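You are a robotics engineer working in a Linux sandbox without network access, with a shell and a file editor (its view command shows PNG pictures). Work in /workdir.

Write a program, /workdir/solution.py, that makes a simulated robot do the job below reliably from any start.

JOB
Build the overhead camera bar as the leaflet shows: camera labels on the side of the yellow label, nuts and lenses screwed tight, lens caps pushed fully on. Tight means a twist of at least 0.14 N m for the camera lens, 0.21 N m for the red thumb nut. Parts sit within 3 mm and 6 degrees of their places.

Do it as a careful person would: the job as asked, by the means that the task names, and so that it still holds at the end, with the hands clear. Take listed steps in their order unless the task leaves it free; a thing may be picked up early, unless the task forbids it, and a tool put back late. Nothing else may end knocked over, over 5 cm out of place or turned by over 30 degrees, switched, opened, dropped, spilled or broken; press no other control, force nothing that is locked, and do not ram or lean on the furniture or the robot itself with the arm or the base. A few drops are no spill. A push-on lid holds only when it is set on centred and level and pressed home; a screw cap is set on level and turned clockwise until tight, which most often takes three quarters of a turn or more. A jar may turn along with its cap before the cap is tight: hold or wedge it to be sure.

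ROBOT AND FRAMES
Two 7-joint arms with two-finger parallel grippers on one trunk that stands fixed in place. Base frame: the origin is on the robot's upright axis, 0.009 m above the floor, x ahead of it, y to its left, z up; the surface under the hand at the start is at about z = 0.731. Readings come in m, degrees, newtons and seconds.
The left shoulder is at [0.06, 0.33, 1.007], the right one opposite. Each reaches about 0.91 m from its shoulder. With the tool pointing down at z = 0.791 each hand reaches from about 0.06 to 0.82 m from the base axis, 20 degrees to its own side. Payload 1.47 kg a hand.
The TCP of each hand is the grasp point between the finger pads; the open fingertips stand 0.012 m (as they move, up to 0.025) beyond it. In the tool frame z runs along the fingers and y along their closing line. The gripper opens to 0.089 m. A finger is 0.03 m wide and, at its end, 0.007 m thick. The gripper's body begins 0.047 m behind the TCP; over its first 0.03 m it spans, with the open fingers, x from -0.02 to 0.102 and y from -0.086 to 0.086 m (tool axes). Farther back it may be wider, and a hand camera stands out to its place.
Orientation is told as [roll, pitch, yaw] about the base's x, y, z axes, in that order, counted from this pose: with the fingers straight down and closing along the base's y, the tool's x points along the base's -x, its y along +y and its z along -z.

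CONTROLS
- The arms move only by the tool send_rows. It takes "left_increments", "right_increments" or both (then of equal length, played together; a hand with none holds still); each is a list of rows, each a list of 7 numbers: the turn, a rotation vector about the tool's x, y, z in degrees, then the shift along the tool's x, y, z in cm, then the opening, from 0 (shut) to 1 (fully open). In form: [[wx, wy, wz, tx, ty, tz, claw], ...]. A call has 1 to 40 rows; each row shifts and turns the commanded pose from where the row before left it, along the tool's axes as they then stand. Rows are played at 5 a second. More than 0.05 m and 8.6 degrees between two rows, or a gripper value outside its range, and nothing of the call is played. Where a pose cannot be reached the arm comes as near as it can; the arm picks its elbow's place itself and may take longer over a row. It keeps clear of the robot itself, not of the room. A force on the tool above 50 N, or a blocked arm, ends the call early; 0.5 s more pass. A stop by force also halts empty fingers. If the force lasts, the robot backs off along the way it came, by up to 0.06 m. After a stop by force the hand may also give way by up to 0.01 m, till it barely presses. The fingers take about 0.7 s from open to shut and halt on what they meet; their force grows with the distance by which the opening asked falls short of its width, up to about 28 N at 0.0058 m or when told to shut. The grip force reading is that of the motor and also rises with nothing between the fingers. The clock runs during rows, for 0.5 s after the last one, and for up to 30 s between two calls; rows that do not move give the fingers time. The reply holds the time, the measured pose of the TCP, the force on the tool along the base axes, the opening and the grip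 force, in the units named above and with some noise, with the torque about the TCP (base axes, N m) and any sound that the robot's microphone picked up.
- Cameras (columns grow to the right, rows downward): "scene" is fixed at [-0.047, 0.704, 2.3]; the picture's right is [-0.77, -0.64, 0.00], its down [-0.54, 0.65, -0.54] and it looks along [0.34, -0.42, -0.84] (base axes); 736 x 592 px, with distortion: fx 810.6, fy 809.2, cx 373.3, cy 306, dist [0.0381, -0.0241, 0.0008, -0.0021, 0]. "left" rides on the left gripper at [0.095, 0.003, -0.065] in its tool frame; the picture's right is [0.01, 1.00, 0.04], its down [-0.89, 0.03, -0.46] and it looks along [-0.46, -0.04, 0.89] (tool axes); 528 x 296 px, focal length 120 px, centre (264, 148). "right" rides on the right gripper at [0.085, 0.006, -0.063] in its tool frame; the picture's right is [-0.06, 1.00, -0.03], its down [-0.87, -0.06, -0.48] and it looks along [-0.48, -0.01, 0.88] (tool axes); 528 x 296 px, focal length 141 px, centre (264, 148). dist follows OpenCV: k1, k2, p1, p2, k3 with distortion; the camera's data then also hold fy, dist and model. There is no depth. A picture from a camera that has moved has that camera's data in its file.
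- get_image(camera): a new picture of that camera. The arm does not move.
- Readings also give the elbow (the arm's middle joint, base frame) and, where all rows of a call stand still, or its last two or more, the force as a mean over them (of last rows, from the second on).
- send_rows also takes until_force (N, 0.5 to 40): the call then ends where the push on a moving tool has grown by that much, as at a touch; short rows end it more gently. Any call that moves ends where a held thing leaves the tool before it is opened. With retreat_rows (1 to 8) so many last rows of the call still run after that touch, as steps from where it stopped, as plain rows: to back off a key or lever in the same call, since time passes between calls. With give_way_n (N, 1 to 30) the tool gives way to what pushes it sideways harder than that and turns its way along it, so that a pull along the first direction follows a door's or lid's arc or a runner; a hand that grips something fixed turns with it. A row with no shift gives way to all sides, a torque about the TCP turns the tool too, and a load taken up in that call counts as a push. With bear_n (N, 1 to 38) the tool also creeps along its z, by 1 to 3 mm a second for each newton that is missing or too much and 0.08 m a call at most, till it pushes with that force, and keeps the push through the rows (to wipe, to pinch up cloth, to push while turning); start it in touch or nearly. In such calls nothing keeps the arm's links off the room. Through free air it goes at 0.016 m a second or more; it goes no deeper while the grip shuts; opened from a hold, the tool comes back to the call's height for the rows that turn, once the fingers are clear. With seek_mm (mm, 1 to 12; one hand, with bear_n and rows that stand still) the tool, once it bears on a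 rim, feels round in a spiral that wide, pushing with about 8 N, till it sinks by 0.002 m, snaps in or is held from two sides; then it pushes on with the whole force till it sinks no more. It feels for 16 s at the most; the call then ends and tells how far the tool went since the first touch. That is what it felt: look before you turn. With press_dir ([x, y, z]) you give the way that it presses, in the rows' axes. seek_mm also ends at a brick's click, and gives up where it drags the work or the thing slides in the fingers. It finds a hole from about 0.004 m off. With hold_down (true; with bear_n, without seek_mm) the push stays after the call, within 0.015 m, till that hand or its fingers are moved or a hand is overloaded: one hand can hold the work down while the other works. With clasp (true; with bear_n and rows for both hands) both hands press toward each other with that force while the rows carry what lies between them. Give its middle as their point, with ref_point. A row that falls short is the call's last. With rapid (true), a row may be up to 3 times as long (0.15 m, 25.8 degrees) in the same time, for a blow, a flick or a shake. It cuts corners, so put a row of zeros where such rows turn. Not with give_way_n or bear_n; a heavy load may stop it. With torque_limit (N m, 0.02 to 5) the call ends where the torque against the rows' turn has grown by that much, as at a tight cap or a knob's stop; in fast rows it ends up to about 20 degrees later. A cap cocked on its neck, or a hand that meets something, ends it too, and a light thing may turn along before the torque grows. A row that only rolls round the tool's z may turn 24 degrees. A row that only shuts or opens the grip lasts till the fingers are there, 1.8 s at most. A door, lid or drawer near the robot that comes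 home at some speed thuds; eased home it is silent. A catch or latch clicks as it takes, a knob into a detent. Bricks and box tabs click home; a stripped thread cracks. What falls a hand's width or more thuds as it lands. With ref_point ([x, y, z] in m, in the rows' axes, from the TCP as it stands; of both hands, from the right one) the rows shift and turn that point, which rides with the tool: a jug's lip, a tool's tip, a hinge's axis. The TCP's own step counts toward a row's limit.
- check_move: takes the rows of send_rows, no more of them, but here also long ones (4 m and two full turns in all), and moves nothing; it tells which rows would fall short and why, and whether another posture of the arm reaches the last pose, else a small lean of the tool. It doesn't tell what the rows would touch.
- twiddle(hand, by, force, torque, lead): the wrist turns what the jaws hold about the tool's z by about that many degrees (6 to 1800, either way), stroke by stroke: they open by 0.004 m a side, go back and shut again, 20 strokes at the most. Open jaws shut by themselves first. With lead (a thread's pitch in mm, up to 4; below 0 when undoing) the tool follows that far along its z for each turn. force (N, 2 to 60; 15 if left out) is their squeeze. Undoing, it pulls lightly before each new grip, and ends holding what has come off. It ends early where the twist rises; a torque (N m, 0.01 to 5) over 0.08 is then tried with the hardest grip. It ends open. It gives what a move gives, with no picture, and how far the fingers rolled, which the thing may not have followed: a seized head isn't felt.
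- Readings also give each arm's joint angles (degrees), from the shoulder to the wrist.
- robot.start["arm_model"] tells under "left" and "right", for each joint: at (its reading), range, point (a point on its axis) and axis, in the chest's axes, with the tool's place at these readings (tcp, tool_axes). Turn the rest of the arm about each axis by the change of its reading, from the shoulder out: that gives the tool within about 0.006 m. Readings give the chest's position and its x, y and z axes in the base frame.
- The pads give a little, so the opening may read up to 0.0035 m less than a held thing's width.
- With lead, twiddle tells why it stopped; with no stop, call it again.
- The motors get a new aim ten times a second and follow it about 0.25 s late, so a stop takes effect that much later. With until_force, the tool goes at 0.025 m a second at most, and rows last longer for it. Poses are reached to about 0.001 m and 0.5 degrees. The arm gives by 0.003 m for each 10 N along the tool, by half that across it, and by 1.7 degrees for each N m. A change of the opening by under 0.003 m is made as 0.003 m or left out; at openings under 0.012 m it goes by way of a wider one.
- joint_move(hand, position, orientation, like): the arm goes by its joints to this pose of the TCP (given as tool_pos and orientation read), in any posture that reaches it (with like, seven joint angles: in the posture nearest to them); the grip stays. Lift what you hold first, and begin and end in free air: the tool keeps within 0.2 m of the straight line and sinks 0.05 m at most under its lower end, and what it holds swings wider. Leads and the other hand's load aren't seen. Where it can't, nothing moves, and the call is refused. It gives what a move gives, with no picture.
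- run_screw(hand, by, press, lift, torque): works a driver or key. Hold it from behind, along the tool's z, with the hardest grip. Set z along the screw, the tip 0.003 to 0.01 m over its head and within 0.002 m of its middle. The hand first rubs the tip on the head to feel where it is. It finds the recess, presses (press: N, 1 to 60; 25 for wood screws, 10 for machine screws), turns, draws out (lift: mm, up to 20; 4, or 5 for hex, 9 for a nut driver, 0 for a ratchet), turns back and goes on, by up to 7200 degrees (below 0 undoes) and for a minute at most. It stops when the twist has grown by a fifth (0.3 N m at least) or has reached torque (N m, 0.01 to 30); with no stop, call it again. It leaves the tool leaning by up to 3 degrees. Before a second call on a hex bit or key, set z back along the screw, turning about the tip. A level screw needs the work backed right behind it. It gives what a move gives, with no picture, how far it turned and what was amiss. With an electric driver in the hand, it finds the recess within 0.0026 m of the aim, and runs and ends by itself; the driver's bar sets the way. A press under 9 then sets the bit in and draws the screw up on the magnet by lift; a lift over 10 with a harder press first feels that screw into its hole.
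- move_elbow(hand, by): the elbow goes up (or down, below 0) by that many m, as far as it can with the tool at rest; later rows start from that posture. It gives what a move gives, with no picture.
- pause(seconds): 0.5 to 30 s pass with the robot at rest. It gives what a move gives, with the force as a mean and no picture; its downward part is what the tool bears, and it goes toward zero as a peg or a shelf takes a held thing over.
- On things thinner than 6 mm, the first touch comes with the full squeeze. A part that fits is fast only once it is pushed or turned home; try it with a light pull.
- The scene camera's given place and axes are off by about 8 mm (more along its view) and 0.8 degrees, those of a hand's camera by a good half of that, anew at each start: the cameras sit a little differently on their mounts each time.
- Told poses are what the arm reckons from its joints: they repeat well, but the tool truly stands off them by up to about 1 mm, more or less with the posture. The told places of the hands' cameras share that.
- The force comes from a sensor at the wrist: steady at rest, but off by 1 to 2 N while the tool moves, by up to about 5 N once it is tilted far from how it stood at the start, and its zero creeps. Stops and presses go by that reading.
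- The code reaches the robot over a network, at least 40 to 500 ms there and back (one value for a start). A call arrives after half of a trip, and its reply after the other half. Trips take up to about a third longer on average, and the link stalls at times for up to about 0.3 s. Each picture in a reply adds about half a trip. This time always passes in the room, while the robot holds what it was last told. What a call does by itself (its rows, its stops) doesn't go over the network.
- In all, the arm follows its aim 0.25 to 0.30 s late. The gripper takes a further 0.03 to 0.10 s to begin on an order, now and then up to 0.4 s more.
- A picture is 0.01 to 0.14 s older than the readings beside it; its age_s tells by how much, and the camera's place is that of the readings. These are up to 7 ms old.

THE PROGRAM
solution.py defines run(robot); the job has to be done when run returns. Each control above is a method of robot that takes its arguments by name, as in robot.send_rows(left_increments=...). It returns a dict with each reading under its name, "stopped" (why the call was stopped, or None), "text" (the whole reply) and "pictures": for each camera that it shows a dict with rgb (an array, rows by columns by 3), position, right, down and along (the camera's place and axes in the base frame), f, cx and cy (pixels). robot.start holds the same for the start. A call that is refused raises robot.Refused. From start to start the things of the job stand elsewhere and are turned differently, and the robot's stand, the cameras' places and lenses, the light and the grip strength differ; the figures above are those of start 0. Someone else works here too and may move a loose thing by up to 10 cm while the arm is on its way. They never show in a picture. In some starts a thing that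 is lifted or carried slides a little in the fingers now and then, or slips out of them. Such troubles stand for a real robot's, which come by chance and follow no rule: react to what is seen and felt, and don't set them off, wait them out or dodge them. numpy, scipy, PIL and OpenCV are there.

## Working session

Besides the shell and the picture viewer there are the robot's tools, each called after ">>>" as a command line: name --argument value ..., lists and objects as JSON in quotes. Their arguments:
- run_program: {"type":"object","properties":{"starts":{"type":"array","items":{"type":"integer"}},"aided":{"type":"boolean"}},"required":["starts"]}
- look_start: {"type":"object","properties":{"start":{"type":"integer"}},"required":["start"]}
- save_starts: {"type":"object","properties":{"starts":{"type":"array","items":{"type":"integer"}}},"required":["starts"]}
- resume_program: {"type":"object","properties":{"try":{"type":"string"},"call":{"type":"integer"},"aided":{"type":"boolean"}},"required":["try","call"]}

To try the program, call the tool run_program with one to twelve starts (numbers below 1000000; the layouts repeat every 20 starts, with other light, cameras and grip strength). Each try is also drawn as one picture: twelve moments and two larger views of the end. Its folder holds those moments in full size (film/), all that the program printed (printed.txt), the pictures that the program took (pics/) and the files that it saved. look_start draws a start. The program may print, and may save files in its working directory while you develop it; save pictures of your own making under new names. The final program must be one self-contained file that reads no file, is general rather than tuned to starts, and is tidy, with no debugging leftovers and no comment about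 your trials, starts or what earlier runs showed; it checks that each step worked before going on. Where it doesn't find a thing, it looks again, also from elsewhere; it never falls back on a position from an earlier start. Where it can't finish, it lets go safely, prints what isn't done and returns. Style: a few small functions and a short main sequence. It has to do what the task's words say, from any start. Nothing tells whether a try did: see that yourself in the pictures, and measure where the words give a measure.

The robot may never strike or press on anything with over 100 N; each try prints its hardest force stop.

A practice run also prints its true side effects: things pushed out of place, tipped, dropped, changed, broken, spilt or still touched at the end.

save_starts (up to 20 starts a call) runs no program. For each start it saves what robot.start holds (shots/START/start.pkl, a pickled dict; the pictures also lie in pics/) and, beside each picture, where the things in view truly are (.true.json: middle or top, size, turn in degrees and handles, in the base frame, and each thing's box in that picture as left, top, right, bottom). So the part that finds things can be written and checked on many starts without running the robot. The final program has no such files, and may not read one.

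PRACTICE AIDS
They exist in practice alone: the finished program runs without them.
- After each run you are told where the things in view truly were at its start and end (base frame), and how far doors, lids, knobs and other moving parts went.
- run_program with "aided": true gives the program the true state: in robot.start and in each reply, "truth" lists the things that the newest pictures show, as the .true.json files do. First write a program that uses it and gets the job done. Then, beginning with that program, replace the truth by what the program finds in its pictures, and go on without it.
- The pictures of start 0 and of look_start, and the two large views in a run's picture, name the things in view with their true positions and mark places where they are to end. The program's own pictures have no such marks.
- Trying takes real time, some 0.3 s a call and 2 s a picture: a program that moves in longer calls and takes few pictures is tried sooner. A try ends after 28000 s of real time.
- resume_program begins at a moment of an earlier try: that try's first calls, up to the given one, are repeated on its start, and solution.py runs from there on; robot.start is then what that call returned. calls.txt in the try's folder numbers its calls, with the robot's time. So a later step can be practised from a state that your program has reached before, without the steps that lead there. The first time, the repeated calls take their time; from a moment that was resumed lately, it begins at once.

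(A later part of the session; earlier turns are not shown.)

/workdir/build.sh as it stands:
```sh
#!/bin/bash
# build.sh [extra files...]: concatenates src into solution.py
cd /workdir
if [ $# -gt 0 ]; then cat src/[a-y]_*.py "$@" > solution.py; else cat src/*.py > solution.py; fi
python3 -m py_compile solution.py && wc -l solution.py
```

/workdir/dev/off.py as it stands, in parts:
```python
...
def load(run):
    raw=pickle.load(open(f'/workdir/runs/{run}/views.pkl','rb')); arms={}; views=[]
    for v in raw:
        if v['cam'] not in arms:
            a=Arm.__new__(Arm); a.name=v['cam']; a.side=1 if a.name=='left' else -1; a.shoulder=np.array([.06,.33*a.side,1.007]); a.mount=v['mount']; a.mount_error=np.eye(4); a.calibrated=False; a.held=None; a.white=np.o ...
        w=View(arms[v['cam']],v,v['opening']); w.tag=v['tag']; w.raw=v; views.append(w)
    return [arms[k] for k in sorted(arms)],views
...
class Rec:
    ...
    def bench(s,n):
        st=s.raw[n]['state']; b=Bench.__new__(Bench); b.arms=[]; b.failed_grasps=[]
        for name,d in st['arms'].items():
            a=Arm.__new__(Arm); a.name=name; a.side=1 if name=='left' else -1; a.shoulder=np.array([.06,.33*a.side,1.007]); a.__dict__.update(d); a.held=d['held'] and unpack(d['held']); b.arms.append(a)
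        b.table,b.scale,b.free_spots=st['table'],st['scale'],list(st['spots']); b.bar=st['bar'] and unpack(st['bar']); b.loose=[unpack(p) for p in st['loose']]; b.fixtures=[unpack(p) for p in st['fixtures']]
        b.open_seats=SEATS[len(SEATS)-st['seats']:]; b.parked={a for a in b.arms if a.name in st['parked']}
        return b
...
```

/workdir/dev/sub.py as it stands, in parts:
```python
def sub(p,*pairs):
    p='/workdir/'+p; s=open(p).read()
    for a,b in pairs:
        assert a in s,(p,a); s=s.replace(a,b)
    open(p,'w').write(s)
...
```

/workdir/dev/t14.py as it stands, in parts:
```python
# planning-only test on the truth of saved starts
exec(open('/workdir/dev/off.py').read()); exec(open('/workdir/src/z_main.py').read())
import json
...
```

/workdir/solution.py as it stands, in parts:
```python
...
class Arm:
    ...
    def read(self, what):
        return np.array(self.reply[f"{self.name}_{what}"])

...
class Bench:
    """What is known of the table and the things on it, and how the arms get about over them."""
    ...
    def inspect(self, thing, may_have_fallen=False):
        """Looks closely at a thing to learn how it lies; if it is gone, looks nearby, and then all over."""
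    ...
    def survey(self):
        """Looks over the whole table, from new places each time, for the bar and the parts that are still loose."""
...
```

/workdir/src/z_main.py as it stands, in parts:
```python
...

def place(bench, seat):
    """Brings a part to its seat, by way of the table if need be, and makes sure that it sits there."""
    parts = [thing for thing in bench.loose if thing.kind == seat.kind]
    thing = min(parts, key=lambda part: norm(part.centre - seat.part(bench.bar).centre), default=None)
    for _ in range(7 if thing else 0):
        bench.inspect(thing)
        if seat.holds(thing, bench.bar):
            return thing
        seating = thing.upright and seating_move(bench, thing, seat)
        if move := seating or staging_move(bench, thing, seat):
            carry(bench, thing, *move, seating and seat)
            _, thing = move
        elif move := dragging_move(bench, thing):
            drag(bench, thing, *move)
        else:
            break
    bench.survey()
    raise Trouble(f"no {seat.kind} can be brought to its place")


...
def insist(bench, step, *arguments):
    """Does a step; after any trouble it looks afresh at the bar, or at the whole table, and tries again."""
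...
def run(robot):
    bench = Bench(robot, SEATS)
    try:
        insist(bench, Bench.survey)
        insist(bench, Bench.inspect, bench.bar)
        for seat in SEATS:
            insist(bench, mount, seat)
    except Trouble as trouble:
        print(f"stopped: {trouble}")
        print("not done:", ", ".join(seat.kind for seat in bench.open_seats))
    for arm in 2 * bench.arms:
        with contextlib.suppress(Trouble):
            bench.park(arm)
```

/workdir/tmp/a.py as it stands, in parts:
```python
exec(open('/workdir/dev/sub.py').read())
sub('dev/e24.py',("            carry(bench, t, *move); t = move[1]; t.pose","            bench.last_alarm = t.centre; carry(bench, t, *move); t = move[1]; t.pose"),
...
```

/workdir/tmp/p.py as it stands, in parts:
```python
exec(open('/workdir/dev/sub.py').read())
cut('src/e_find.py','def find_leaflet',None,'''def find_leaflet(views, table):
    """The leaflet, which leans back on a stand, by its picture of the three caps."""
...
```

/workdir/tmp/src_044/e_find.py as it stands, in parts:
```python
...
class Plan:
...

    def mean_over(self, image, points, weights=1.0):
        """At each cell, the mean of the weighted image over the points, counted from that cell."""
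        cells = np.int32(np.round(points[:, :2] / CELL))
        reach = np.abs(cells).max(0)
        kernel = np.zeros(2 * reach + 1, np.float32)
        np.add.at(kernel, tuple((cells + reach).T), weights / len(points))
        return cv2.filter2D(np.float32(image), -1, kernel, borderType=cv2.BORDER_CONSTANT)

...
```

```bash
cd /workdir && ./build.sh && awk 'length>120{print FILENAME": "FNR}' solution.py; python3 -m pyflakes solution.py 2>&1 | head; python3 - <<'EOF'
import ast,re,collections
s=open('/workdir/solution.py').read(); t=ast.parse(s)
words=collections.Counter(re.findall(r'[A-Za-z_]\w*',s))
for n in ast.walk(t):
    if isinstance(n,(ast.FunctionDef,ast.ClassDef)) and words[n.name]<2: print('unused',n.name)
    if isinstance(n,ast.Name) and isinstance(n.ctx,ast.Store) and words[n.id]<2: print('unused',n.id)
    if isinstance(n,ast.FunctionDef):
        if n.end_lineno-n.lineno>22: print('long',n.name,n.end_lineno-n.lineno)
        used={m.id for m in ast.walk(n) if isinstance(m,ast.Name) and isinstance(m.ctx,ast.Load)}
        for a in n.args.args:
            if a.arg not in used: print('unused arg',n.name,a.arg)
        for m in ast.walk(n):
            if isinstance(m,ast.Name) and isinstance(m.ctx,ast.Store) and m.id not in used and m.id!='_': print('unused var',n.name,m.id)
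EOF
grep -n '#' solution.py | cut -c1-140; grep -nE 'open\(|truth|pickle|print\(' solution.py; tail -c 300 solution.py | cat -A | tail -4
```

```text
1569 solution.py
python3.13: No module named pyflakes
long grasps 27
unused arg mean_over self
long candidates 23
27:# ---------------------------------------------------------------- poses
95:# ---------------------------------------------------------------- arms
242:# ---------------------------------------------------------------- shapes
338:# Colours are shares of the table's own; sizes are nominal, and their common scale is measured.
484:# ---------------------------------------------------------------- measuring in pictures
686:# ---------------------------------------------------------------- finding things
751:# For some things: the turns that keep their outline, and the sign that tells which of them is right.
799:        # The grain tells how sharp an edge is and, by twice its angle, which way it runs.
900:# ---------------------------------------------------------------- the workplace
1122:# ---------------------------------------------------------------- planning
1129:    entry: float  # where it first meets the work
1130:    rest: float  # where it comes to rest
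1131:    home: float  # where it ends when fastened
1132:    play: float = 3.5  # how much higher it may be felt to rest
1157:# A stance is the lean of the tool, the angle by which the thing is then tipped, and how far off centre it is held.
1173:        # The pads are to clear the table after the tipping, but for a small thing a firm hold comes first.
1288:# ---------------------------------------------------------------- handling
1426:# ---------------------------------------------------------------- the job
1436:THREADS = {"nut": (1.0, 0.21), "lens": (0.8, 0.14)}  # lead in mm, least twist in N m
1548:            print(f"{trouble}; trying again")
1565:        print(f"stopped: {trouble}")
1566:        print("not done:", ", ".join(seat.kind for seat in bench.open_seats))
        print("not done:", ", ".join(seat.kind for seat in bench.open_seats))$
    for arm in 2 * bench.arms:$
        with contextlib.suppress(Trouble):$
            bench.park(arm)$
```

```bash
cd /workdir && python3 - <<'EOF'
exec(open('/workdir/dev/sub.py').read())
sub('src/z_main.py',('''        insist(bench, Bench.survey)
        insist(bench, Bench.inspect, bench.bar)
''','''        insist(bench, take_stock)
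'''),('''def place(bench, seat):''','''def take_stock(bench):
    bench.survey()
    bench.inspect(bench.bar)


def place(bench, seat):'''))
sub('src/e_find.py',('''    def mean_over(self, image, points''','''    @staticmethod
    def mean_over(image, points'''))
EOF
./build.sh && rm -rf tmp/src_046 && cp -r src tmp/src_046; sed -n '/^def take_stock/,$p' solution.py | tail -32
```

```text
1574 solution.py
            carry(bench, part, *move)
        raise Trouble(f"the {seat.kind} does not come tight")
    bench.add_to_bar(seat)


def insist(bench, step, *arguments):
    """Does a step; after any trouble it looks afresh at the bar, or at the whole table, and tries again."""
    for attempt in range(8):
        try:
            return step(bench, *arguments)
        except Trouble as trouble:
            print(f"{trouble}; trying again")
        with contextlib.suppress(Trouble):
            if bench.fixtures:
                if attempt % 3 == 2:
                    bench.survey()
                bench.inspect(bench.bar)
    return step(bench, *arguments)


def run(robot):
    bench = Bench(robot, SEATS)
    try:
        insist(bench, take_stock)
        for seat in SEATS:
            insist(bench, mount, seat)
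    except Trouble as trouble:
        print(f"stopped: {trouble}")
        print("not done:", ", ".join(seat.kind for seat in bench.open_seats))
    for arm in 2 * bench.arms:
        with contextlib.suppress(Trouble):
            bench.park(arm)
```

>>> run_program --starts '[400,401,402,403,404,405,406,407,408,409,410,411]'

```text
start 400: the program ran to its end; ended at 2364 s after 860 calls; force stops 0; side effects: none; picture: runs/046_start400/film.png
truly, at the start (base frame, m): camera bar middle [0.483, -0.139, 0.767], turned -47.0 degrees; clamp plate middle [0.718, -0.028, 0.745], turned 123.0 degrees; blue camera middle [0.493, 0.353, 0.753], turned 156.0 degrees; ring light middle [0.641, -0.576, 0.738], turned 108.0 degrees; orange lens cap middle [0.747, -0.241, 0.737], turned 141.0 degrees; blue camera middle [0.708, 0.361, 0.753], turned 6.0 degrees; ring light middle [0.884, -0.375, 0.738], turned 58.0 degrees; orange lens cap middle [0.504, -0.359, 0.737], turned 88.0 degrees; blue camera middle [0.633, 0.177, 0.753], turned -108.0 degrees; ring light middle [0.61, -0.454, 0.738], turned 115.0 degrees; orange lens cap middle [0.685, -0.362, 0.737], turned -21.0 degrees; bar spacer middle [0.549, 0.187, 0.746], turned -91.0 degrees; bar spacer middle [0.524, 0.035, 0.746], turned 35.0 degrees; camera lens middle [0.601, 0.315, 0.747], turned 166.0 degrees; camera lens middle [0.76, 0.23, 0.747], turned -99.0 degrees; camera lens middle [0.595, 0.257, 0.747], turned 130.0 degrees
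truly, at the end (base frame, m): camera bar middle [0.482, -0.139, 0.767], turned -46.0 degrees; clamp plate middle [0.483, -0.139, 0.784], turned 134.0 degrees; blue camera middle [0.482, -0.139, 0.767], turned -46.0 degrees; ring light middle [0.482, -0.139, 0.793], turned 99.0 degrees; orange lens cap middle [0.482, -0.139, 0.822], turned 171.0 degrees; blue camera middle [0.568, -0.229, 0.767], turned -46.0 degrees; ring light middle [0.568, -0.229, 0.793], turned -33.0 degrees; orange lens cap middle [0.395, -0.047, 0.822], turned 127.0 degrees; blue camera middle [0.396, -0.048, 0.767], turned -46.0 degrees; ring light middle [0.396, -0.048, 0.793], turned 83.0 degrees; orange lens cap middle [0.568, -0.229, 0.822], turned -6.0 degrees; bar spacer middle [0.526, -0.184, 0.766], turned -107.0 degrees; bar spacer middle [0.439, -0.094, 0.766], turned 21.0 degrees; camera lens middle [0.568, -0.229, 0.805], turned -57.0 degrees; camera lens middle [0.482, -0.139, 0.805], turned -40.0 degrees; camera lens middle [0.396, -0.048, 0.805], turned -26.0 degrees

start 401: the program ran to its end; ended at 2507 s after 867 calls; force stops 0; side effects: none; picture: runs/046_start401/film.png
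truly, at the start (base frame, m): camera bar middle [0.463, 0.063, 0.779], turned 90.0 degrees; clamp plate middle [0.729, 0.068, 0.758], turned 94.0 degrees; blue camera middle [0.44, 0.324, 0.766], turned 168.0 degrees; ring light middle [0.648, 0.073, 0.751], turned 110.0 degrees; orange lens cap middle [0.758, -0.179, 0.75], turned 61.0 degrees; blue camera middle [0.507, 0.277, 0.766], turned -117.0 degrees; ring light middle [0.774, 0.131, 0.751], turned 94.0 degrees; orange lens cap middle [0.55, -0.268, 0.75], turned -147.0 degrees; blue camera middle [0.606, 0.134, 0.766], turned 108.0 degrees; ring light middle [0.602, -0.457, 0.751], turned -33.0 degrees; orange lens cap middle [0.654, -0.03, 0.75], turned -118.0 degrees; bar spacer middle [0.654, 0.297, 0.759], turned -53.0 degrees; bar spacer middle [0.583, 0.187, 0.759], turned -65.0 degrees; camera lens middle [0.588, 0.342, 0.76], turned 108.0 degrees; camera lens middle [0.67, 0.408, 0.76], turned -50.0 degrees; camera lens middle [0.547, 0.401, 0.76], turned -14.0 degrees
truly, at the end (base frame, m): camera bar middle [0.463, 0.062, 0.779], turned 90.0 degrees; clamp plate middle [0.463, 0.062, 0.795], turned 90.0 degrees; blue camera middle [0.463, 0.182, 0.779], turned 90.0 degrees; ring light middle [0.463, -0.058, 0.804], turned 51.0 degrees; orange lens cap middle [0.462, 0.182, 0.832], turned -145.0 degrees; blue camera middle [0.463, 0.062, 0.779], turned 90.0 degrees; ring light middle [0.463, 0.062, 0.804], turned -11.0 degrees; orange lens cap middle [0.462, 0.061, 0.832], turned -102.0 degrees; blue camera middle [0.463, -0.058, 0.779], turned 90.0 degrees; ring light middle [0.463, 0.182, 0.804], turned 78.0 degrees; orange lens cap middle [0.463, -0.059, 0.832], turned -129.0 degrees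; camera lens middle [0.463, -0.058, 0.816], turned -60.0 degrees; camera lens middle [0.463, 0.182, 0.816], turned -42.0 degrees; camera lens middle [0.462, 0.062, 0.816], turned -55.0 degrees; red thumb nut middle [0.463, 0.002, 0.806], turned 48.0 degrees; red thumb nut middle [0.463, 0.122, 0.806], turned -161.0 degrees

start 402: the program ran to its end; ended at 2316 s after 859 calls; force stops 0; side effects: none; picture: runs/046_start402/film.png
truly, at the start (base frame, m): camera bar middle [0.612, 0.075, 0.772], turned -90.0 degrees; clamp plate middle [0.691, 0.07, 0.749], turned 92.0 degrees; blue camera middle [0.764, 0.278, 0.758], turned 102.0 degrees; ring light middle [0.594, -0.154, 0.742], turned 15.0 degrees; orange lens cap middle [0.709, -0.319, 0.741], turned -43.0 degrees; blue camera middle [0.597, 0.543, 0.758], turned 84.0 degrees; ring light middle [0.449, -0.12, 0.742], turned 63.0 degrees; orange lens cap middle [0.52, -0.313, 0.741], turned 32.0 degrees; blue camera middle [0.504, 0.365, 0.758], turned -88.0 degrees; ring light middle [0.615, -0.259, 0.742], turned 146.0 degrees; orange lens cap middle [0.732, -0.175, 0.741], turned -17.0 degrees; bar spacer middle [0.684, 0.431, 0.751], turned 116.0 degrees; bar spacer middle [0.72, 0.372, 0.751], turned -72.0 degrees; camera lens middle [0.587, 0.384, 0.752], turned -64.0 degrees; camera lens middle [0.468, 0.159, 0.752], turned -141.0 degrees; camera lens middle [0.411, 0.333, 0.752], turned 169.0 degrees
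truly, at the end (base frame, m): camera bar middle [0.611, 0.075, 0.772], turned -90.0 degrees; clamp plate middle [0.611, 0.076, 0.79], turned 90.0 degrees; blue camera middle [0.612, 0.205, 0.772], turned -90.0 degrees; ring light middle [0.612, 0.205, 0.8], turned -27.0 degrees; orange lens cap middle [0.61, -0.054, 0.83], turned -17.0 degrees; blue camera middle [0.61, -0.054, 0.772], turned -90.0 degrees; ring light middle [0.612, 0.075, 0.8], turned 14.0 degrees; orange lens cap middle [0.611, 0.075, 0.83], turned 62.0 degrees; blue camera middle [0.611, 0.075, 0.772], turned -90.0 degrees; ring light middle [0.61, -0.054, 0.8], turned -122.0 degrees; orange lens cap middle [0.612, 0.205, 0.83], turned 40.0 degrees; camera lens middle [0.611, 0.075, 0.812], turned 81.0 degrees; camera lens middle [0.612, 0.205, 0.812], turned 121.0 degrees; camera lens middle [0.61, -0.054, 0.812], turned 79.0 degrees; red thumb nut middle [0.612, 0.14, 0.801], turned -140.0 degrees; red thumb nut middle [0.611, 0.011, 0.801], turned -125.0 degrees

start 403: the program ran to its end; ended at 2637 s after 873 calls; force stops 0; side effects: none; picture: runs/046_start403/film.png
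truly, at the start (base frame, m): camera bar middle [0.44, -0.018, 0.769], turned 49.0 degrees; clamp plate middle [0.644, 0.008, 0.75], turned -99.0 degrees; blue camera middle [0.495, 0.314, 0.756], turned 58.0 degrees; ring light middle [0.716, -0.402, 0.741], turned 136.0 degrees; orange lens cap middle [0.41, -0.278, 0.741], turned -5.0 degrees; blue camera middle [0.729, 0.408, 0.756], turned -36.0 degrees; ring light middle [0.53, -0.273, 0.741], turned 73.0 degrees; orange lens cap middle [0.637, -0.479, 0.741], turned 171.0 degrees; blue camera middle [0.587, 0.299, 0.756], turned -141.0 degrees; ring light middle [0.433, -0.168, 0.741], turned 158.0 degrees; orange lens cap middle [0.512, -0.187, 0.741], turned -75.0 degrees; bar spacer middle [0.771, 0.283, 0.749], turned -38.0 degrees; bar spacer middle [0.582, 0.18, 0.749], turned 64.0 degrees; camera lens middle [0.378, 0.331, 0.75], turned -69.0 degrees; camera lens middle [0.479, 0.426, 0.75], turned -54.0 degrees; camera lens middle [0.583, 0.224, 0.75], turned -147.0 degrees
truly, at the end (base frame, m): camera bar middle [0.441, -0.017, 0.769], turned 49.0 degrees; clamp plate middle [0.441, -0.017, 0.785], turned -131.0 degrees; blue camera middle [0.363, -0.108, 0.769], turned 50.0 degrees; ring light middle [0.518, 0.074, 0.794], turned -173.0 degrees; orange lens cap middle [0.44, -0.017, 0.822], turned 26.0 degrees; blue camera middle [0.518, 0.073, 0.769], turned 50.0 degrees; ring light middle [0.441, -0.017, 0.794], turned 128.0 degrees; orange lens cap middle [0.518, 0.073, 0.822], turned -137.0 degrees; blue camera middle [0.441, -0.017, 0.769], turned 49.0 degrees; ring light middle [0.363, -0.108, 0.794], turned 82.0 degrees; orange lens cap middle [0.362, -0.109, 0.822], turned -82.0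 degrees; bar spacer middle [0.402, -0.063, 0.768], turned 95.0 degrees; camera lens middle [0.441, -0.017, 0.806], turned 23.0 degrees; camera lens middle [0.518, 0.073, 0.806], turned 88.0 degrees; camera lens middle [0.363, -0.108, 0.806], turned 82.0 degrees; red thumb nut middle [0.402, -0.063, 0.796], turned -144.0 degrees
the ring light has moved; trying again

start 404: the program ran to its end; ended at 2426 s after 899 calls; force stops 0; side effects: none; picture: runs/046_start404/film.png
truly, at the start (base frame, m): camera bar middle [0.56, 0.039, 0.785], turned -82.0 degrees; clamp plate middle [0.659, 0.014, 0.764], turned 87.0 degrees; blue camera middle [0.74, 0.08, 0.771], turned -85.0 degrees; ring light middle [0.482, -0.088, 0.756], turned 145.0 degrees; orange lens cap middle [0.464, -0.376, 0.755], turned 130.0 degrees; blue camera middle [0.64, 0.252, 0.771], turned -65.0 degrees; ring light middle [0.534, -0.287, 0.756], turned -32.0 degrees; orange lens cap middle [0.568, -0.403, 0.755], turned 12.0 degrees; blue camera middle [0.516, 0.326, 0.771], turned -36.0 degrees; ring light middle [0.605, -0.264, 0.756], turned -135.0 degrees; orange lens cap middle [0.424, -0.197, 0.755], turned -59.0 degrees; bar spacer middle [0.701, 0.389, 0.764], turned 159.0 degrees; bar spacer middle [0.774, -0.015, 0.764], turned -123.0 degrees; camera lens middle [0.446, 0.132, 0.765], turned 150.0 degrees; camera lens middle [0.83, 0.361, 0.765], turned 91.0 degrees; camera lens middle [0.54, 0.466, 0.765], turned 64.0 degrees
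truly, at the end (base frame, m): camera bar middle [0.56, 0.039, 0.785], turned -82.0 degrees; clamp plate middle [0.56, 0.04, 0.802], turned 98.0 degrees; blue camera middle [0.56, 0.039, 0.785], turned -82.0 degrees; ring light middle [0.543, 0.163, 0.811], turned 100.0 degrees; orange lens cap middle [0.56, 0.039, 0.841], turned 172.0 degrees; blue camera middle [0.543, 0.163, 0.785], turned -82.0 degrees; ring light middle [0.577, -0.085, 0.811], turned 58.0 degrees; orange lens cap middle [0.576, -0.085, 0.841], turned 47.0 degrees; blue camera middle [0.576, -0.085, 0.785], turned -82.0 degrees; ring light middle [0.56, 0.04, 0.811], turned -35.0 degrees; orange lens cap middle [0.542, 0.163, 0.841], turned -11.0 degrees; camera lens middle [0.543, 0.163, 0.823], turned -88.0 degrees; camera lens middle [0.56, 0.039, 0.823], turned 74.0 degrees; camera lens middle [0.576, -0.085, 0.823], turned 65.0 degrees; red thumb nut middle [0.551, 0.101, 0.813], turned -38.0 degrees; red thumb nut middle [0.568, -0.023, 0.813], turned 105.0 degrees
the ring light has moved; trying again

start 405: the program ran to its end; ended at 2609 s after 912 calls; force stops 0; side effects: none; picture: runs/046_start405/film.png
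truly, at the start (base frame, m): camera bar middle [0.487, 0.059, 0.769], turned 127.0 degrees; clamp plate middle [0.669, 0.054, 0.75], turned 83.0 degrees; blue camera middle [0.89, 0.223, 0.756], turned -154.0 degrees; ring light middle [0.76, -0.163, 0.742], turned -1.0 degrees; orange lens cap middle [0.668, -0.503, 0.741], turned -171.0 degrees; blue camera middle [0.704, 0.294, 0.756], turned 60.0 degrees; ring light middle [0.712, -0.353, 0.742], turned -65.0 degrees; orange lens cap middle [0.648, -0.175, 0.741], turned -165.0 degrees; blue camera middle [0.445, 0.272, 0.756], turned -27.0 degrees; ring light middle [0.587, -0.423, 0.742], turned -68.0 degrees; orange lens cap middle [0.508, -0.163, 0.741], turned 68.0 degrees; bar spacer middle [0.619, 0.326, 0.749], turned 170.0 degrees; bar spacer middle [0.61, 0.376, 0.749], turned 119.0 degrees; camera lens middle [0.64, 0.481, 0.75], turned -17.0 degrees; camera lens middle [0.754, 0.042, 0.75], turned 150.0 degrees; camera lens middle [0.722, 0.392, 0.75], turned -67.0 degrees
truly, at the end (base frame, m): camera bar middle [0.486, 0.058, 0.769], turned 127.0 degrees; clamp plate middle [0.486, 0.058, 0.784], turned 127.0 degrees; blue camera middle [0.415, 0.151, 0.769], turned 127.0 degrees; ring light middle [0.558, -0.035, 0.793], turned -159.0 degrees; orange lens cap middle [0.415, 0.15, 0.821], turned -103.0 degrees; blue camera middle [0.486, 0.058, 0.769], turned 127.0 degrees; ring light middle [0.486, 0.058, 0.793], turned 63.0 degrees; orange lens cap middle [0.486, 0.058, 0.821], turned -135.0 degrees; blue camera middle [0.557, -0.036, 0.769], turned 127.0 degrees; ring light middle [0.415, 0.151, 0.793], turned 69.0 degrees; orange lens cap middle [0.557, -0.035, 0.821], turned 80.0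 degrees; bar spacer middle [0.521, 0.011, 0.768], turned 125.0 degrees; camera lens middle [0.415, 0.151, 0.805], turned -95.0 degrees; camera lens middle [0.557, -0.036, 0.805], turned -167.0 degrees; camera lens middle [0.486, 0.058, 0.805], turned -178.0 degrees; red thumb nut middle [0.451, 0.104, 0.795], turned -37.0 degrees
the camera has moved; trying again

start 406: the program ran to its end; ended at 2597 s after 952 calls; force stops 0; side effects: none; picture: runs/046_start406/film.png
truly, at the start (base frame, m): camera bar middle [0.5, -0.163, 0.769], turned 10.0 degrees; clamp plate middle [0.716, -0.097, 0.749], turned -87.0 degrees; blue camera middle [0.616, 0.177, 0.756], turned 24.0 degrees; ring light middle [0.532, -0.003, 0.742], turned -1.0 degrees; orange lens cap middle [0.908, -0.317, 0.741], turned 8.0 degrees; blue camera middle [0.765, 0.225, 0.756], turned -112.0 degrees; ring light middle [0.776, -0.419, 0.742], turned -166.0 degrees; orange lens cap middle [0.667, -0.284, 0.741], turned -30.0 degrees; blue camera middle [0.764, 0.303, 0.756], turned 107.0 degrees; ring light middle [0.572, -0.516, 0.742], turned -35.0 degrees; orange lens cap middle [0.514, -0.281, 0.741], turned 139.0 degrees; bar spacer middle [0.515, 0.161, 0.749], turned -2.0 degrees; bar spacer middle [0.659, -0.009, 0.749], turned 38.0 degrees; camera lens middle [0.468, 0.285, 0.75], turned 121.0 degrees; camera lens middle [0.672, 0.088, 0.75], turned -53.0 degrees; camera lens middle [0.707, 0.294, 0.75], turned -97.0 degrees
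truly, at the end (base frame, m): camera bar middle [0.5, -0.162, 0.769], turned 10.0 degrees; clamp plate middle [0.501, -0.162, 0.784], turned -170.0 degrees; blue camera middle [0.385, -0.182, 0.769], turned 10.0 degrees; ring light middle [0.385, -0.182, 0.793], turned -16.0 degrees; orange lens cap middle [0.615, -0.142, 0.821], turned 107.0 degrees; blue camera middle [0.5, -0.162, 0.769], turned 10.0 degrees; ring light middle [0.615, -0.142, 0.793], turned 139.0 degrees; orange lens cap middle [0.5, -0.162, 0.821], turned -4.0 degrees; blue camera middle [0.615, -0.142, 0.769], turned 11.0 degrees; ring light middle [0.501, -0.162, 0.793], turned -2.0 degrees; orange lens cap middle [0.385, -0.182, 0.821], turned 168.0 degrees; bar spacer middle [0.558, -0.152, 0.768], turned -26.0 degrees; bar spacer middle [0.443, -0.172, 0.768], turned 65.0 degrees; camera lens middle [0.5, -0.162, 0.805], turned 164.0 degrees; camera lens middle [0.385, -0.182, 0.805], turned -139.0 degrees; camera lens middle [0.615, -0.142, 0.805], turned 161.0 degrees
the camera has moved; trying again

start 407: the program ran to its end; ended at 3300 s after 1181 calls; force stops 0; side effects: none; picture: runs/046_start407/film.png
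truly, at the start (base frame, m): camera bar middle [0.624, -0.288, 0.768], turned -102.0 degrees; clamp plate middle [0.704, -0.271, 0.749], turned 78.0 degrees; blue camera middle [0.745, -0.031, 0.755], turned 176.0 degrees; ring light middle [0.447, -0.422, 0.741], turned 75.0 degrees; orange lens cap middle [0.553, -0.482, 0.74], turned 17.0 degrees; blue camera middle [0.704, 0.146, 0.755], turned 88.0 degrees; ring light middle [0.479, -0.694, 0.741], turned 146.0 degrees; orange lens cap middle [0.587, -0.732, 0.74], turned -99.0 degrees; blue camera middle [0.757, 0.078, 0.755], turned -101.0 degrees; ring light middle [0.786, -0.306, 0.741], turned -163.0 degrees; orange lens cap middle [0.75, -0.426, 0.74], turned 73.0 degrees; bar spacer middle [0.822, -0.18, 0.748], turned -175.0 degrees; bar spacer middle [0.628, 0.185, 0.748], turned 166.0 degrees; camera lens middle [0.642, -0.008, 0.749], turned 78.0 degrees; camera lens middle [0.513, 0.117, 0.749], turned -177.0 degrees; camera lens middle [0.513, -0.078, 0.749], turned 158.0 degrees
truly, at the end (base frame, m): camera bar middle [0.603, -0.295, 0.768], turned -104.0 degrees; clamp plate middle [0.603, -0.296, 0.783], turned 76.0 degrees; blue camera middle [0.631, -0.182, 0.768], turned -104.0 degrees; ring light middle [0.603, -0.295, 0.792], turned 164.0 degrees; orange lens cap middle [0.603, -0.295, 0.82], turned 127.0 degrees; blue camera middle [0.575, -0.409, 0.768], turned -103.0 degrees; ring light middle [0.575, -0.409, 0.792], turned -90.0 degrees; orange lens cap middle [0.575, -0.409, 0.82], turned -81.0 degrees; blue camera middle [0.603, -0.295, 0.768], turned -104.0 degrees; ring light middle [0.631, -0.181, 0.792], turned -14.0 degrees; orange lens cap middle [0.63, -0.182, 0.82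], turned 37.0 degrees; camera lens middle [0.603, -0.295, 0.804], turned -1.0 degrees; camera lens middle [0.575, -0.409, 0.804], turned 39.0 degrees; camera lens middle [0.631, -0.182, 0.804], turned 52.0 degrees; red thumb nut middle [0.589, -0.352, 0.794], turned 163.0 degrees; red thumb nut middle [0.617, -0.238, 0.794], turned 24.0 degrees
the spacer has moved; trying again
no lens can be brought to its place; trying again

start 408: the program ran to its end; ended at 2907 s after 1030 calls; force stops 0; side effects: none; picture: runs/046_start408/film.png
truly, at the start (base frame, m): camera bar middle [0.585, -0.169, 0.784], turned -113.0 degrees; clamp plate middle [0.683, -0.232, 0.761], turned -103.0 degrees; blue camera middle [0.759, -0.008, 0.77], turned 153.0 degrees; ring light middle [0.761, -0.514, 0.754], turned -63.0 degrees; orange lens cap middle [0.746, -0.372, 0.753], turned -100.0 degrees; blue camera middle [0.486, -0.071, 0.77], turned -97.0 degrees; ring light middle [0.39, -0.411, 0.754], turned -17.0 degrees; orange lens cap middle [0.558, -0.651, 0.753], turned 15.0 degrees; blue camera middle [0.696, 0.268, 0.77], turned -46.0 degrees; ring light middle [0.629, -0.523, 0.754], turned 128.0 degrees; orange lens cap middle [0.68, -0.587, 0.753], turned 160.0 degrees; bar spacer middle [0.611, 0.251, 0.762], turned -135.0 degrees; bar spacer middle [0.741, 0.062, 0.762], turned -24.0 degrees; camera lens middle [0.684, 0.09, 0.763], turned 169.0 degrees; camera lens middle [0.421, 0.19, 0.763], turned -29.0 degrees; camera lens middle [0.746, 0.148, 0.763], turned 43.0 degrees
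truly, at the end (base frame, m): camera bar middle [0.585, -0.169, 0.784], turned -113.0 degrees; clamp plate middle [0.585, -0.169, 0.802], turned -113.0 degrees; blue camera middle [0.636, -0.046, 0.785], turned -113.0 degrees; ring light middle [0.534, -0.293, 0.813], turned 77.0 degrees; orange lens cap middle [0.636, -0.046, 0.844], turned -37.0 degrees; blue camera middle [0.585, -0.169, 0.785], turned -112.0 degrees; ring light middle [0.636, -0.046, 0.813], turned 63.0 degrees; orange lens cap middle [0.533, -0.293, 0.844], turned 54.0 degrees; blue camera middle [0.533, -0.292, 0.785], turned -113.0 degrees; ring light middle [0.585, -0.17, 0.813], turned -146.0 degrees; orange lens cap middle [0.584, -0.17, 0.844], turned -152.0 degrees; camera lens middle [0.636, -0.046, 0.826], turned 147.0 degrees; camera lens middle [0.533, -0.292, 0.826], turned 15.0 degrees; camera lens middle [0.585, -0.169, 0.826], turned 123.0 degrees; red thumb nut middle [0.559, -0.231, 0.814], turned 24.0 degrees; red thumb nut middle [0.611, -0.108, 0.814], turned -163.0 degrees
stopped in row 16 (left hand): the held thing left the tool; the commanded pose is now the measured one; trying again
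stopped in row 6 (right hand): the held thing left the tool; the commanded pose is now the measured one; trying again
the spacer has moved; trying again
stopped in row 5 (left hand): the held thing left the tool; the commanded pose is now the measured one; trying again

start 409: the program ran to its end; ended at 2342 s after 877 calls; force stops 0; side effects: none; picture: runs/046_start409/film.png
truly, at the start (base frame, m): camera bar middle [0.633, -0.124, 0.778], turned -86.0 degrees; clamp plate middle [0.786, -0.113, 0.758], turned 80.0 degrees; blue camera middle [0.494, -0.062, 0.765], turned 35.0 degrees; ring light middle [0.513, -0.293, 0.751], turned 17.0 degrees; orange lens cap middle [0.491, -0.152, 0.75], turned -70.0 degrees; blue camera middle [0.608, 0.161, 0.765], turned -41.0 degrees; ring light middle [0.569, -0.342, 0.751], turned -173.0 degrees; orange lens cap middle [0.493, -0.353, 0.75], turned -76.0 degrees; blue camera middle [0.808, 0.256, 0.765], turned 29.0 degrees; ring light middle [0.562, -0.633, 0.751], turned 3.0 degrees; orange lens cap middle [0.753, -0.471, 0.75], turned 27.0 degrees; bar spacer middle [0.536, 0.091, 0.758], turned -115.0 degrees; bar spacer middle [0.721, 0.03, 0.758], turned 133.0 degrees; camera lens middle [0.673, 0.359, 0.759], turned -68.0 degrees; camera lens middle [0.54, 0.175, 0.759], turned 135.0 degrees; camera lens middle [0.691, 0.144, 0.759], turned 41.0 degrees
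truly, at the end (base frame, m): camera bar middle [0.632, -0.123, 0.778], turned -86.0 degrees; clamp plate middle [0.632, -0.123, 0.794], turned 94.0 degrees; blue camera middle [0.623, -0.004, 0.779], turned -86.0 degrees; ring light middle [0.623, -0.003, 0.804], turned -174.0 degrees; orange lens cap middle [0.623, -0.004, 0.832], turned -60.0 degrees; blue camera middle [0.632, -0.123, 0.779], turned -86.0 degrees; ring light middle [0.632, -0.123, 0.804], turned -78.0 degrees; orange lens cap middle [0.632, -0.123, 0.832], turned -50.0 degrees; blue camera middle [0.64, -0.242, 0.779], turned -86.0 degrees; ring light middle [0.64, -0.242, 0.804], turned 129.0 degrees; orange lens cap middle [0.64, -0.242, 0.832], turned 164.0 degrees; bar spacer middle [0.636, -0.182, 0.778], turned -142.0 degrees; bar spacer middle [0.628, -0.063, 0.778], turned 46.0 degrees; camera lens middle [0.64, -0.242, 0.815], turned -174.0 degrees; camera lens middle [0.632, -0.123, 0.815], turned -170.0 degrees; camera lens middle [0.623, -0.004, 0.815], turned -113.0 degrees

start 410: the program ran to its end; ended at 2810 s after 1101 calls; force stops 0; side effects: none; picture: runs/046_start410/film.png
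truly, at the start (base frame, m): camera bar middle [0.661, 0.129, 0.784], turned -86.0 degrees; clamp plate middle [0.759, 0.14, 0.764], turned 103.0 degrees; blue camera middle [0.499, 0.153, 0.771], turned -176.0 degrees; ring light middle [0.79, -0.079, 0.755], turned -20.0 degrees; orange lens cap middle [0.595, -0.032, 0.754], turned -170.0 degrees; blue camera middle [0.458, 0.312, 0.771], turned 23.0 degrees; ring light middle [0.708, -0.187, 0.755], turned 87.0 degrees; orange lens cap middle [0.599, -0.388, 0.754], turned -143.0 degrees; blue camera middle [0.578, 0.238, 0.771], turned -79.0 degrees; ring light middle [0.599, -0.207, 0.755], turned -137.0 degrees; orange lens cap middle [0.726, -0.258, 0.754], turned -60.0 degrees; bar spacer middle [0.543, 0.042, 0.764], turned -67.0 degrees; bar spacer middle [0.76, 0.32, 0.764], turned 88.0 degrees; camera lens middle [0.692, 0.591, 0.764], turned -56.0 degrees; camera lens middle [0.66, 0.351, 0.764], turned -126.0 degrees; camera lens middle [0.646, 0.439, 0.764], turned -173.0 degrees
truly, at the end (base frame, m): camera bar middle [0.661, 0.129, 0.784], turned -86.0 degrees; clamp plate middle [0.662, 0.128, 0.802], turned 94.0 degrees; blue camera middle [0.661, 0.129, 0.785], turned -86.0 degrees; ring light middle [0.652, 0.255, 0.811], turned 85.0 degrees; orange lens cap middle [0.652, 0.255, 0.841], turned -170.0 degrees; blue camera middle [0.67, 0.002, 0.785], turned -86.0 degrees; ring light middle [0.661, 0.129, 0.811], turned 125.0 degrees; orange lens cap middle [0.67, 0.002, 0.841], turned -118.0 degrees; blue camera middle [0.652, 0.255, 0.785], turned -86.0 degrees; ring light middle [0.67, 0.002, 0.811], turned -66.0 degrees; orange lens cap middle [0.661, 0.129, 0.841], turned 14.0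 degrees; camera lens middle [0.67, 0.002, 0.823], turned -132.0 degrees; camera lens middle [0.652, 0.255, 0.823], turned -90.0 degrees; camera lens middle [0.661, 0.129, 0.823], turned -14.0 degrees; red thumb nut middle [0.657, 0.192, 0.813], turned 135.0 degrees; red thumb nut middle [0.666, 0.065, 0.813], turned -2.0 degrees
the camera has moved; trying again
the nut was not where it should be; trying again
stopped in row 6 (left hand): the held thing left the tool; the commanded pose is now the measured one; trying again
the cap has turned in the fingers; trying again
the cap has turned in the fingers; trying again

start 411: the program ran to its end; ended at 3139 s after 1027 calls; force stops 0; side effects: none; picture: runs/046_start411/film.png
truly, at the start (base frame, m): camera bar middle [0.652, 0.121, 0.773], turned -92.0 degrees; clamp plate middle [0.742, 0.128, 0.75], turned 91.0 degrees; blue camera middle [0.759, 0.478, 0.758], turned 158.0 degrees; ring light middle [0.668, -0.268, 0.742], turned -143.0 degrees; orange lens cap middle [0.375, -0.142, 0.741], turned -126.0 degrees; blue camera middle [0.826, 0.314, 0.758], turned -40.0 degrees; ring light middle [0.594, -0.158, 0.742], turned -158.0 degrees; orange lens cap middle [0.86, -0.219, 0.741], turned -162.0 degrees; blue camera middle [0.689, 0.388, 0.758], turned 164.0 degrees; ring light middle [0.542, 0.096, 0.742], turned -109.0 degrees; orange lens cap middle [0.752, -0.079, 0.741], turned -3.0 degrees; bar spacer middle [0.683, 0.492, 0.751], turned 133.0 degrees; bar spacer middle [0.742, 0.327, 0.751], turned 84.0 degrees; camera lens middle [0.813, 0.108, 0.752], turned 22.0 degrees; camera lens middle [0.579, 0.297, 0.752], turned 163.0 degrees; camera lens middle [0.521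, 0.193, 0.752], turned 77.0 degrees
truly, at the end (base frame, m): camera bar middle [0.652, 0.121, 0.773], turned -92.0 degrees; clamp plate middle [0.652, 0.12, 0.791], turned 88.0 degrees; blue camera middle [0.647, -0.014, 0.773], turned -92.0 degrees; ring light middle [0.647, -0.013, 0.802], turned -60.0 degrees; orange lens cap middle [0.651, 0.121, 0.833], turned -89.0 degrees; blue camera middle [0.651, 0.121, 0.773], turned -92.0 degrees; ring light middle [0.652, 0.12, 0.802], turned -179.0 degrees; orange lens cap middle [0.646, -0.013, 0.833], turned 128.0 degrees; blue camera middle [0.656, 0.256, 0.773], turned -92.0 degrees; ring light middle [0.657, 0.255, 0.802], turned 17.0 degrees; orange lens cap middle [0.656, 0.255, 0.833], turned 169.0 degrees; camera lens middle [0.647, -0.014, 0.815], turned 140.0 degrees; camera lens middle [0.656, 0.256, 0.815], turned -165.0 degrees; camera lens middle [0.651, 0.121, 0.815], turned -171.0 degrees; red thumb nut middle [0.649, 0.054, 0.803], turned 31.0 degrees; red thumb nut middle [0.654, 0.188, 0.803], turned -120.0 degrees
the spacer has moved; trying again
the nut has turned in the fingers; trying again
```

```bash
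cd /workdir; ls runs/046_start407 runs/046_start407/film; ls runs/046_start407/pics | tail -4; cat runs/046_start407/pics/000_scene.json | head -c 600; head -3 runs/046_start407/calls.txt
```

```text
runs/046_start407:
calls.txt
film
film.png
pics
printed.txt
solution.py

runs/046_start407/film:
00_0s.png
01_47s.png
02_119s.png
03_236s.png
04_372s.png
05_720s.png
06_889s.png
07_1319s.png
08_1735s.png
09_2148s.png
10_3037s.png
11_3300s.png
991_right.json
991_right.png
998_right.json
998_right.png
{"position": [0.191, 0.5411, 1.9064], "right": [-0.8893, -0.4574, 0.0], "down": [-0.3714, 0.7222, -0.5835], "along": [0.2669, -0.5189, -0.8121], "f": 810.6, "cx": 360.9, "cy": 284.2, "fy": 811.4, "dist": [0.0396, -0.0156, -0.0004, -0.0003, 0], "model": "radial", "age_s": 0.102}1 0.2 s get_image
2 0.6 s get_image
3 2.8 s send_rows
```

View /workdir/runs/046_start407/film.png

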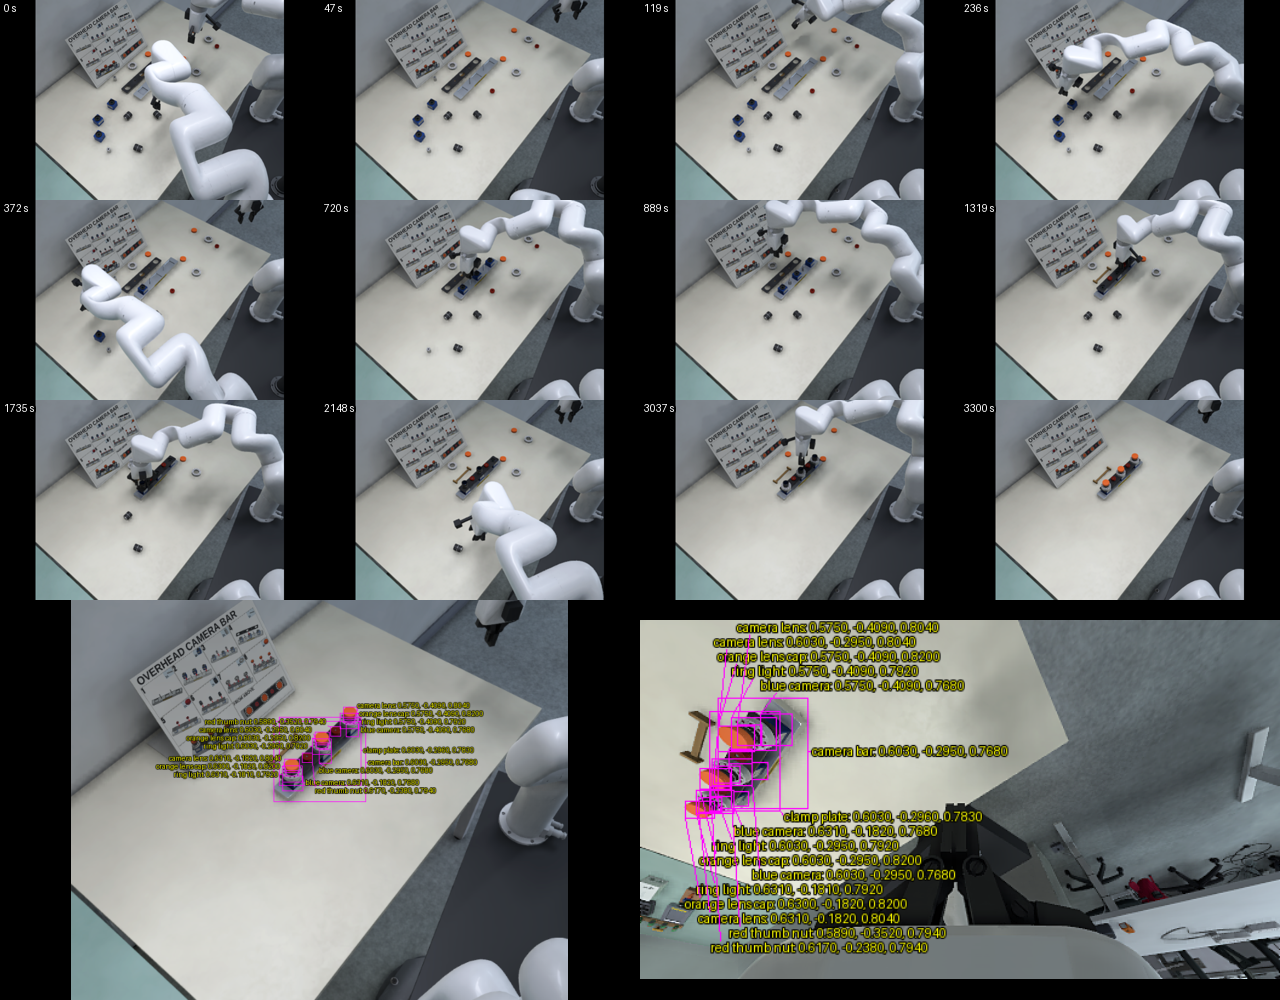

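```bash
cd /workdir; cat > dev/t28.py <<'EOF'
# final-build runs: list picture stands; args: run [from to]
import sys,glob,json,os,numpy as np
d=glob.glob('/workdir/runs/'+sys.argv[1])[0]; a,b=map(int,sys.argv[2:4])
calls={int(l.split()[0]):l.split()[1:] for l in open(d+'/calls.txt')}
for c in range(a,b):
    if c not in calls: break
    f=glob.glob(d+'/pics/%03d_*.json'%c)
    if f: j=json.load(open(f[0])); print(c,calls[c][0],f[0].split('_')[-1][0],np.int32(np.array(j['position'])*1000),end=' | ')
    elif calls[c][2]=='twiddle': print(c,calls[c][0],'TW')
EOF
python3 dev/t28.py 046_start407 480 1020 | cut -c1-2500
```

```text
480 1221.0 r [555 -94 953] | 483 1225.8 r [ 595 -224  866] | 486 1233.2 r [ 595 -224  827] | 490 1240.2 r [ 721 -228  955] | 493 1247.0 r [ 721 -228  910] | 499 1319.5 TW
500 1380.1 TW
501 1438.6 TW
504 1445.3 r [ 527 -351  954] | 506 1448.3 r [ 790 -263  954] | 508 1452.3 r [582 -80 955] | 511 1459.2 r [ 722 -232  922] | 521 1489.5 r [ 542 -566  954] | 524 1496.8 r [ 426 -817  954] | 526 1499.5 r [ 266 -591  954] | 529 1506.1 r [ 473 -721  865] | 532 1515.8 r [ 473 -721  827] | 536 1523.0 r [ 698 -338  954] | 539 1538.4 r [ 698 -338  910] | 547 1552.9 r [ 491 -239  955] | 549 1558.2 r [ 763 -294  954] | 551 1565.8 r [ 579 -502  955] | 554 1573.2 r [ 699 -345  922] | 564 1589.1 r [ 611 -203  955] | 566 1593.0 r [573  70 954] | 568 1597.5 r [ 354 -100  954] | 574 1606.3 l [ 593 -115  866] | 579 1678.7 TW
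580 1735.0 TW
585 1746.5 l [501 122 958] | 587 1750.9 l [ 445 -149  957] | 589 1757.5 l [238  35 957] | 593 1766.8 l [478 -82 817] | 603 1791.3 l [288  37 958] | 605 1795.1 l [ 494 -149  957] | 607 1801.6 l [552 121 957] | 613 1820.4 r [507  64 877] | 616 1837.3 r [507  64 838] | 619 1844.4 r [ 724 -134  955] | 622 1852.1 r [ 724 -134  908] | 630 1874.2 r [557 -40 954] | 632 1877.7 r [ 805 -164  955] | 635 1881.9 r [ 574 -317  954] | 638 1887.5 r [ 723 -130  930] | 646 1903.4 r [595 144 954] | 648 1907.4 r [798 -42 975] | 650 1910.5 r [ 533 -125  954] | 653 1937.1 r [659  78 863] | 663 1951.3 r [ 494 -122  954] | 665 1954.5 r [454 151 954] | 667 1958.1 r [237 -20 954] | 673 1969.2 l [299 -68 817] | 684 2018.9 l [550 121 957] | 686 2024.8 l [ 497 -150  957] | 688 2028.4 l [288  31 957] | 694 2039.1 r [507  62 877] | 697 2043.9 r [506  62 837] | 700 2050.5 r [ 708 -307  955] | 703 2055.3 r [ 708 -307  907] | 710 2068.5 r [ 470 -338  955] | 712 2072.6 r [ 742 -395  955] | 714 2075.8 r [ 655 -132  954] | 718 2103.9 r [ 704 -312  933] | 721 2107.6 r [ 704 -311  894] | 724 2111.2 r [ 707 -312  954] | 727 2116.1 r [ 700 -313  907] | 734 2131.9 r [ 622 -449  954] | 736 2134.6 r [ 751 -205  955] | 738 2137.6 r [ 475 -215  954] | 741 2142.4 r [ 674 -350  927] | 751 2156.8 r [ 399 -157  955] | 753 2159.4 r [530  86 954] | 755 2163.1 r [253  77 954] | 759 2168.4 r [459  66 878] | 762 2171.5 r [459  66 838] | 765 2177.9 r [ 700 -305  955] | 768 2182.6 r [ 700 -305  907] | 775 2191.1 r [ 461 -336  954] | 777 2197.0 r [ 733 -398  954] | 779 2201.5 r [ 650 -134  954] | 782 2207.1 r [ 697 -313  934] | 785 2211.9 r [ 696 -312  894] | 788 2215.0 r [ 702 -296  955] | 791 2220.2 r [ 695 -298  907] | 800 2232.6 l [359 730 978] | 802 2235.1 l [359 600 978] | 804 2238.0 l [360 439 977] | 807 2243.0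 l [360 280 977] | 809 2246.8 l [360 119 978] | 812 2251.5 l [499 119 978] | 814 2254.3 l [500 279 978] | 816 2257.2 l [499 440 978] | 818 2259.6 l [500 600 978] | 820 2293.8 l [499 730 977] | 822 2297.9 l [770 729 977] | 824 2301.3 l [770 599 977] | 826 2314.6 l [770 440 992] | 828 2318.1 l [769 280 992] | 830 2321.6 l [770 119 992] | 833 2328.8 l [639 119 978] | 835 2332.2 l [639 279 977] | 837 2335.3 l [640 439 978] | 839 2345.1 l [639 599 978] | 841 2349.4 l [640 730 977] | 845 2357.3 r [ 360 -630  955] | 847 2361.0 r [ 359 -500  955] | 850 2365.8 r [ 359 -339  955] | 852 2370.1 r [ 360 -179  955] | 854 2374.7 r [360 -19 955] | 856 2377.5 r [500 -20 954] | 858 2381.6 r [ 499 -180  954] | 860 2386
879 2538.4 r [ 639 -180  955] | 881 2544.4 r [ 639 -340  955] | 883 2547.4 r [ 639 -500  955] | 885 2551.7 r [ 640 -630  954] | 888 2556.6 r [ 454 -257  954] | 890 2565.2 r [ 719 -177  954] | 892 2571.3 r [ 656 -447  955] | 894 2574.7 r [ 547 -441  955] | 896 2578.6 r [ 766 -272  954] | 898 2591.0 r [ 509 -166  954] | 901 2598.4 r [ 688 -330  934] | 911 2621.2 r [252  72 954] | 913 2625.6 r [529  92 954] | 915 2630.5 r [ 407 -156  954] | 919 2637.9 r [456  67 877] | 922 2642.8 r [456  67 838] | 925 2648.4 r [ 695 -312  954] | 928 2654.5 r [ 688 -314  906] | 935 2667.3 r [ 687 -431  954] | 937 2669.6 r [ 680 -153  954] | 939 2737.6 r [ 444 -299  954] | 940 2794.6 TW
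942 2799.8 r [ 687 -318  930] | 951 2819.5 r [655  44 954] | 953 2824.5 r [505 277 954] | 956 2833.8 r [379  31 955] | 962 2849.8 l [632 118 817] | 972 2871.0 l [288 -32 957] | 974 2877.0 l [ 553 -114  957] | 976 2878.3 l [491 154 957] | 982 2889.8 r [508  64 877] | 985 2898.7 r [508  64 838] | 988 2904.3 r [ 663 -420  955] | 991 2909.4 r [ 662 -420  907] | 998 2922.6 r [ 531 -255  955] | 1000 2927.6 r [ 731 -446  954] | 1003 2935.7 r [ 465 -524  954] | 1006 2940.5 r [ 659 -432  930] | 1014 2953.4 r [ 721 -452  955] | 1016 2962.8 r [ 887 -244  975] | 1018 2966.2 r [ 690 -177  954] | 
```

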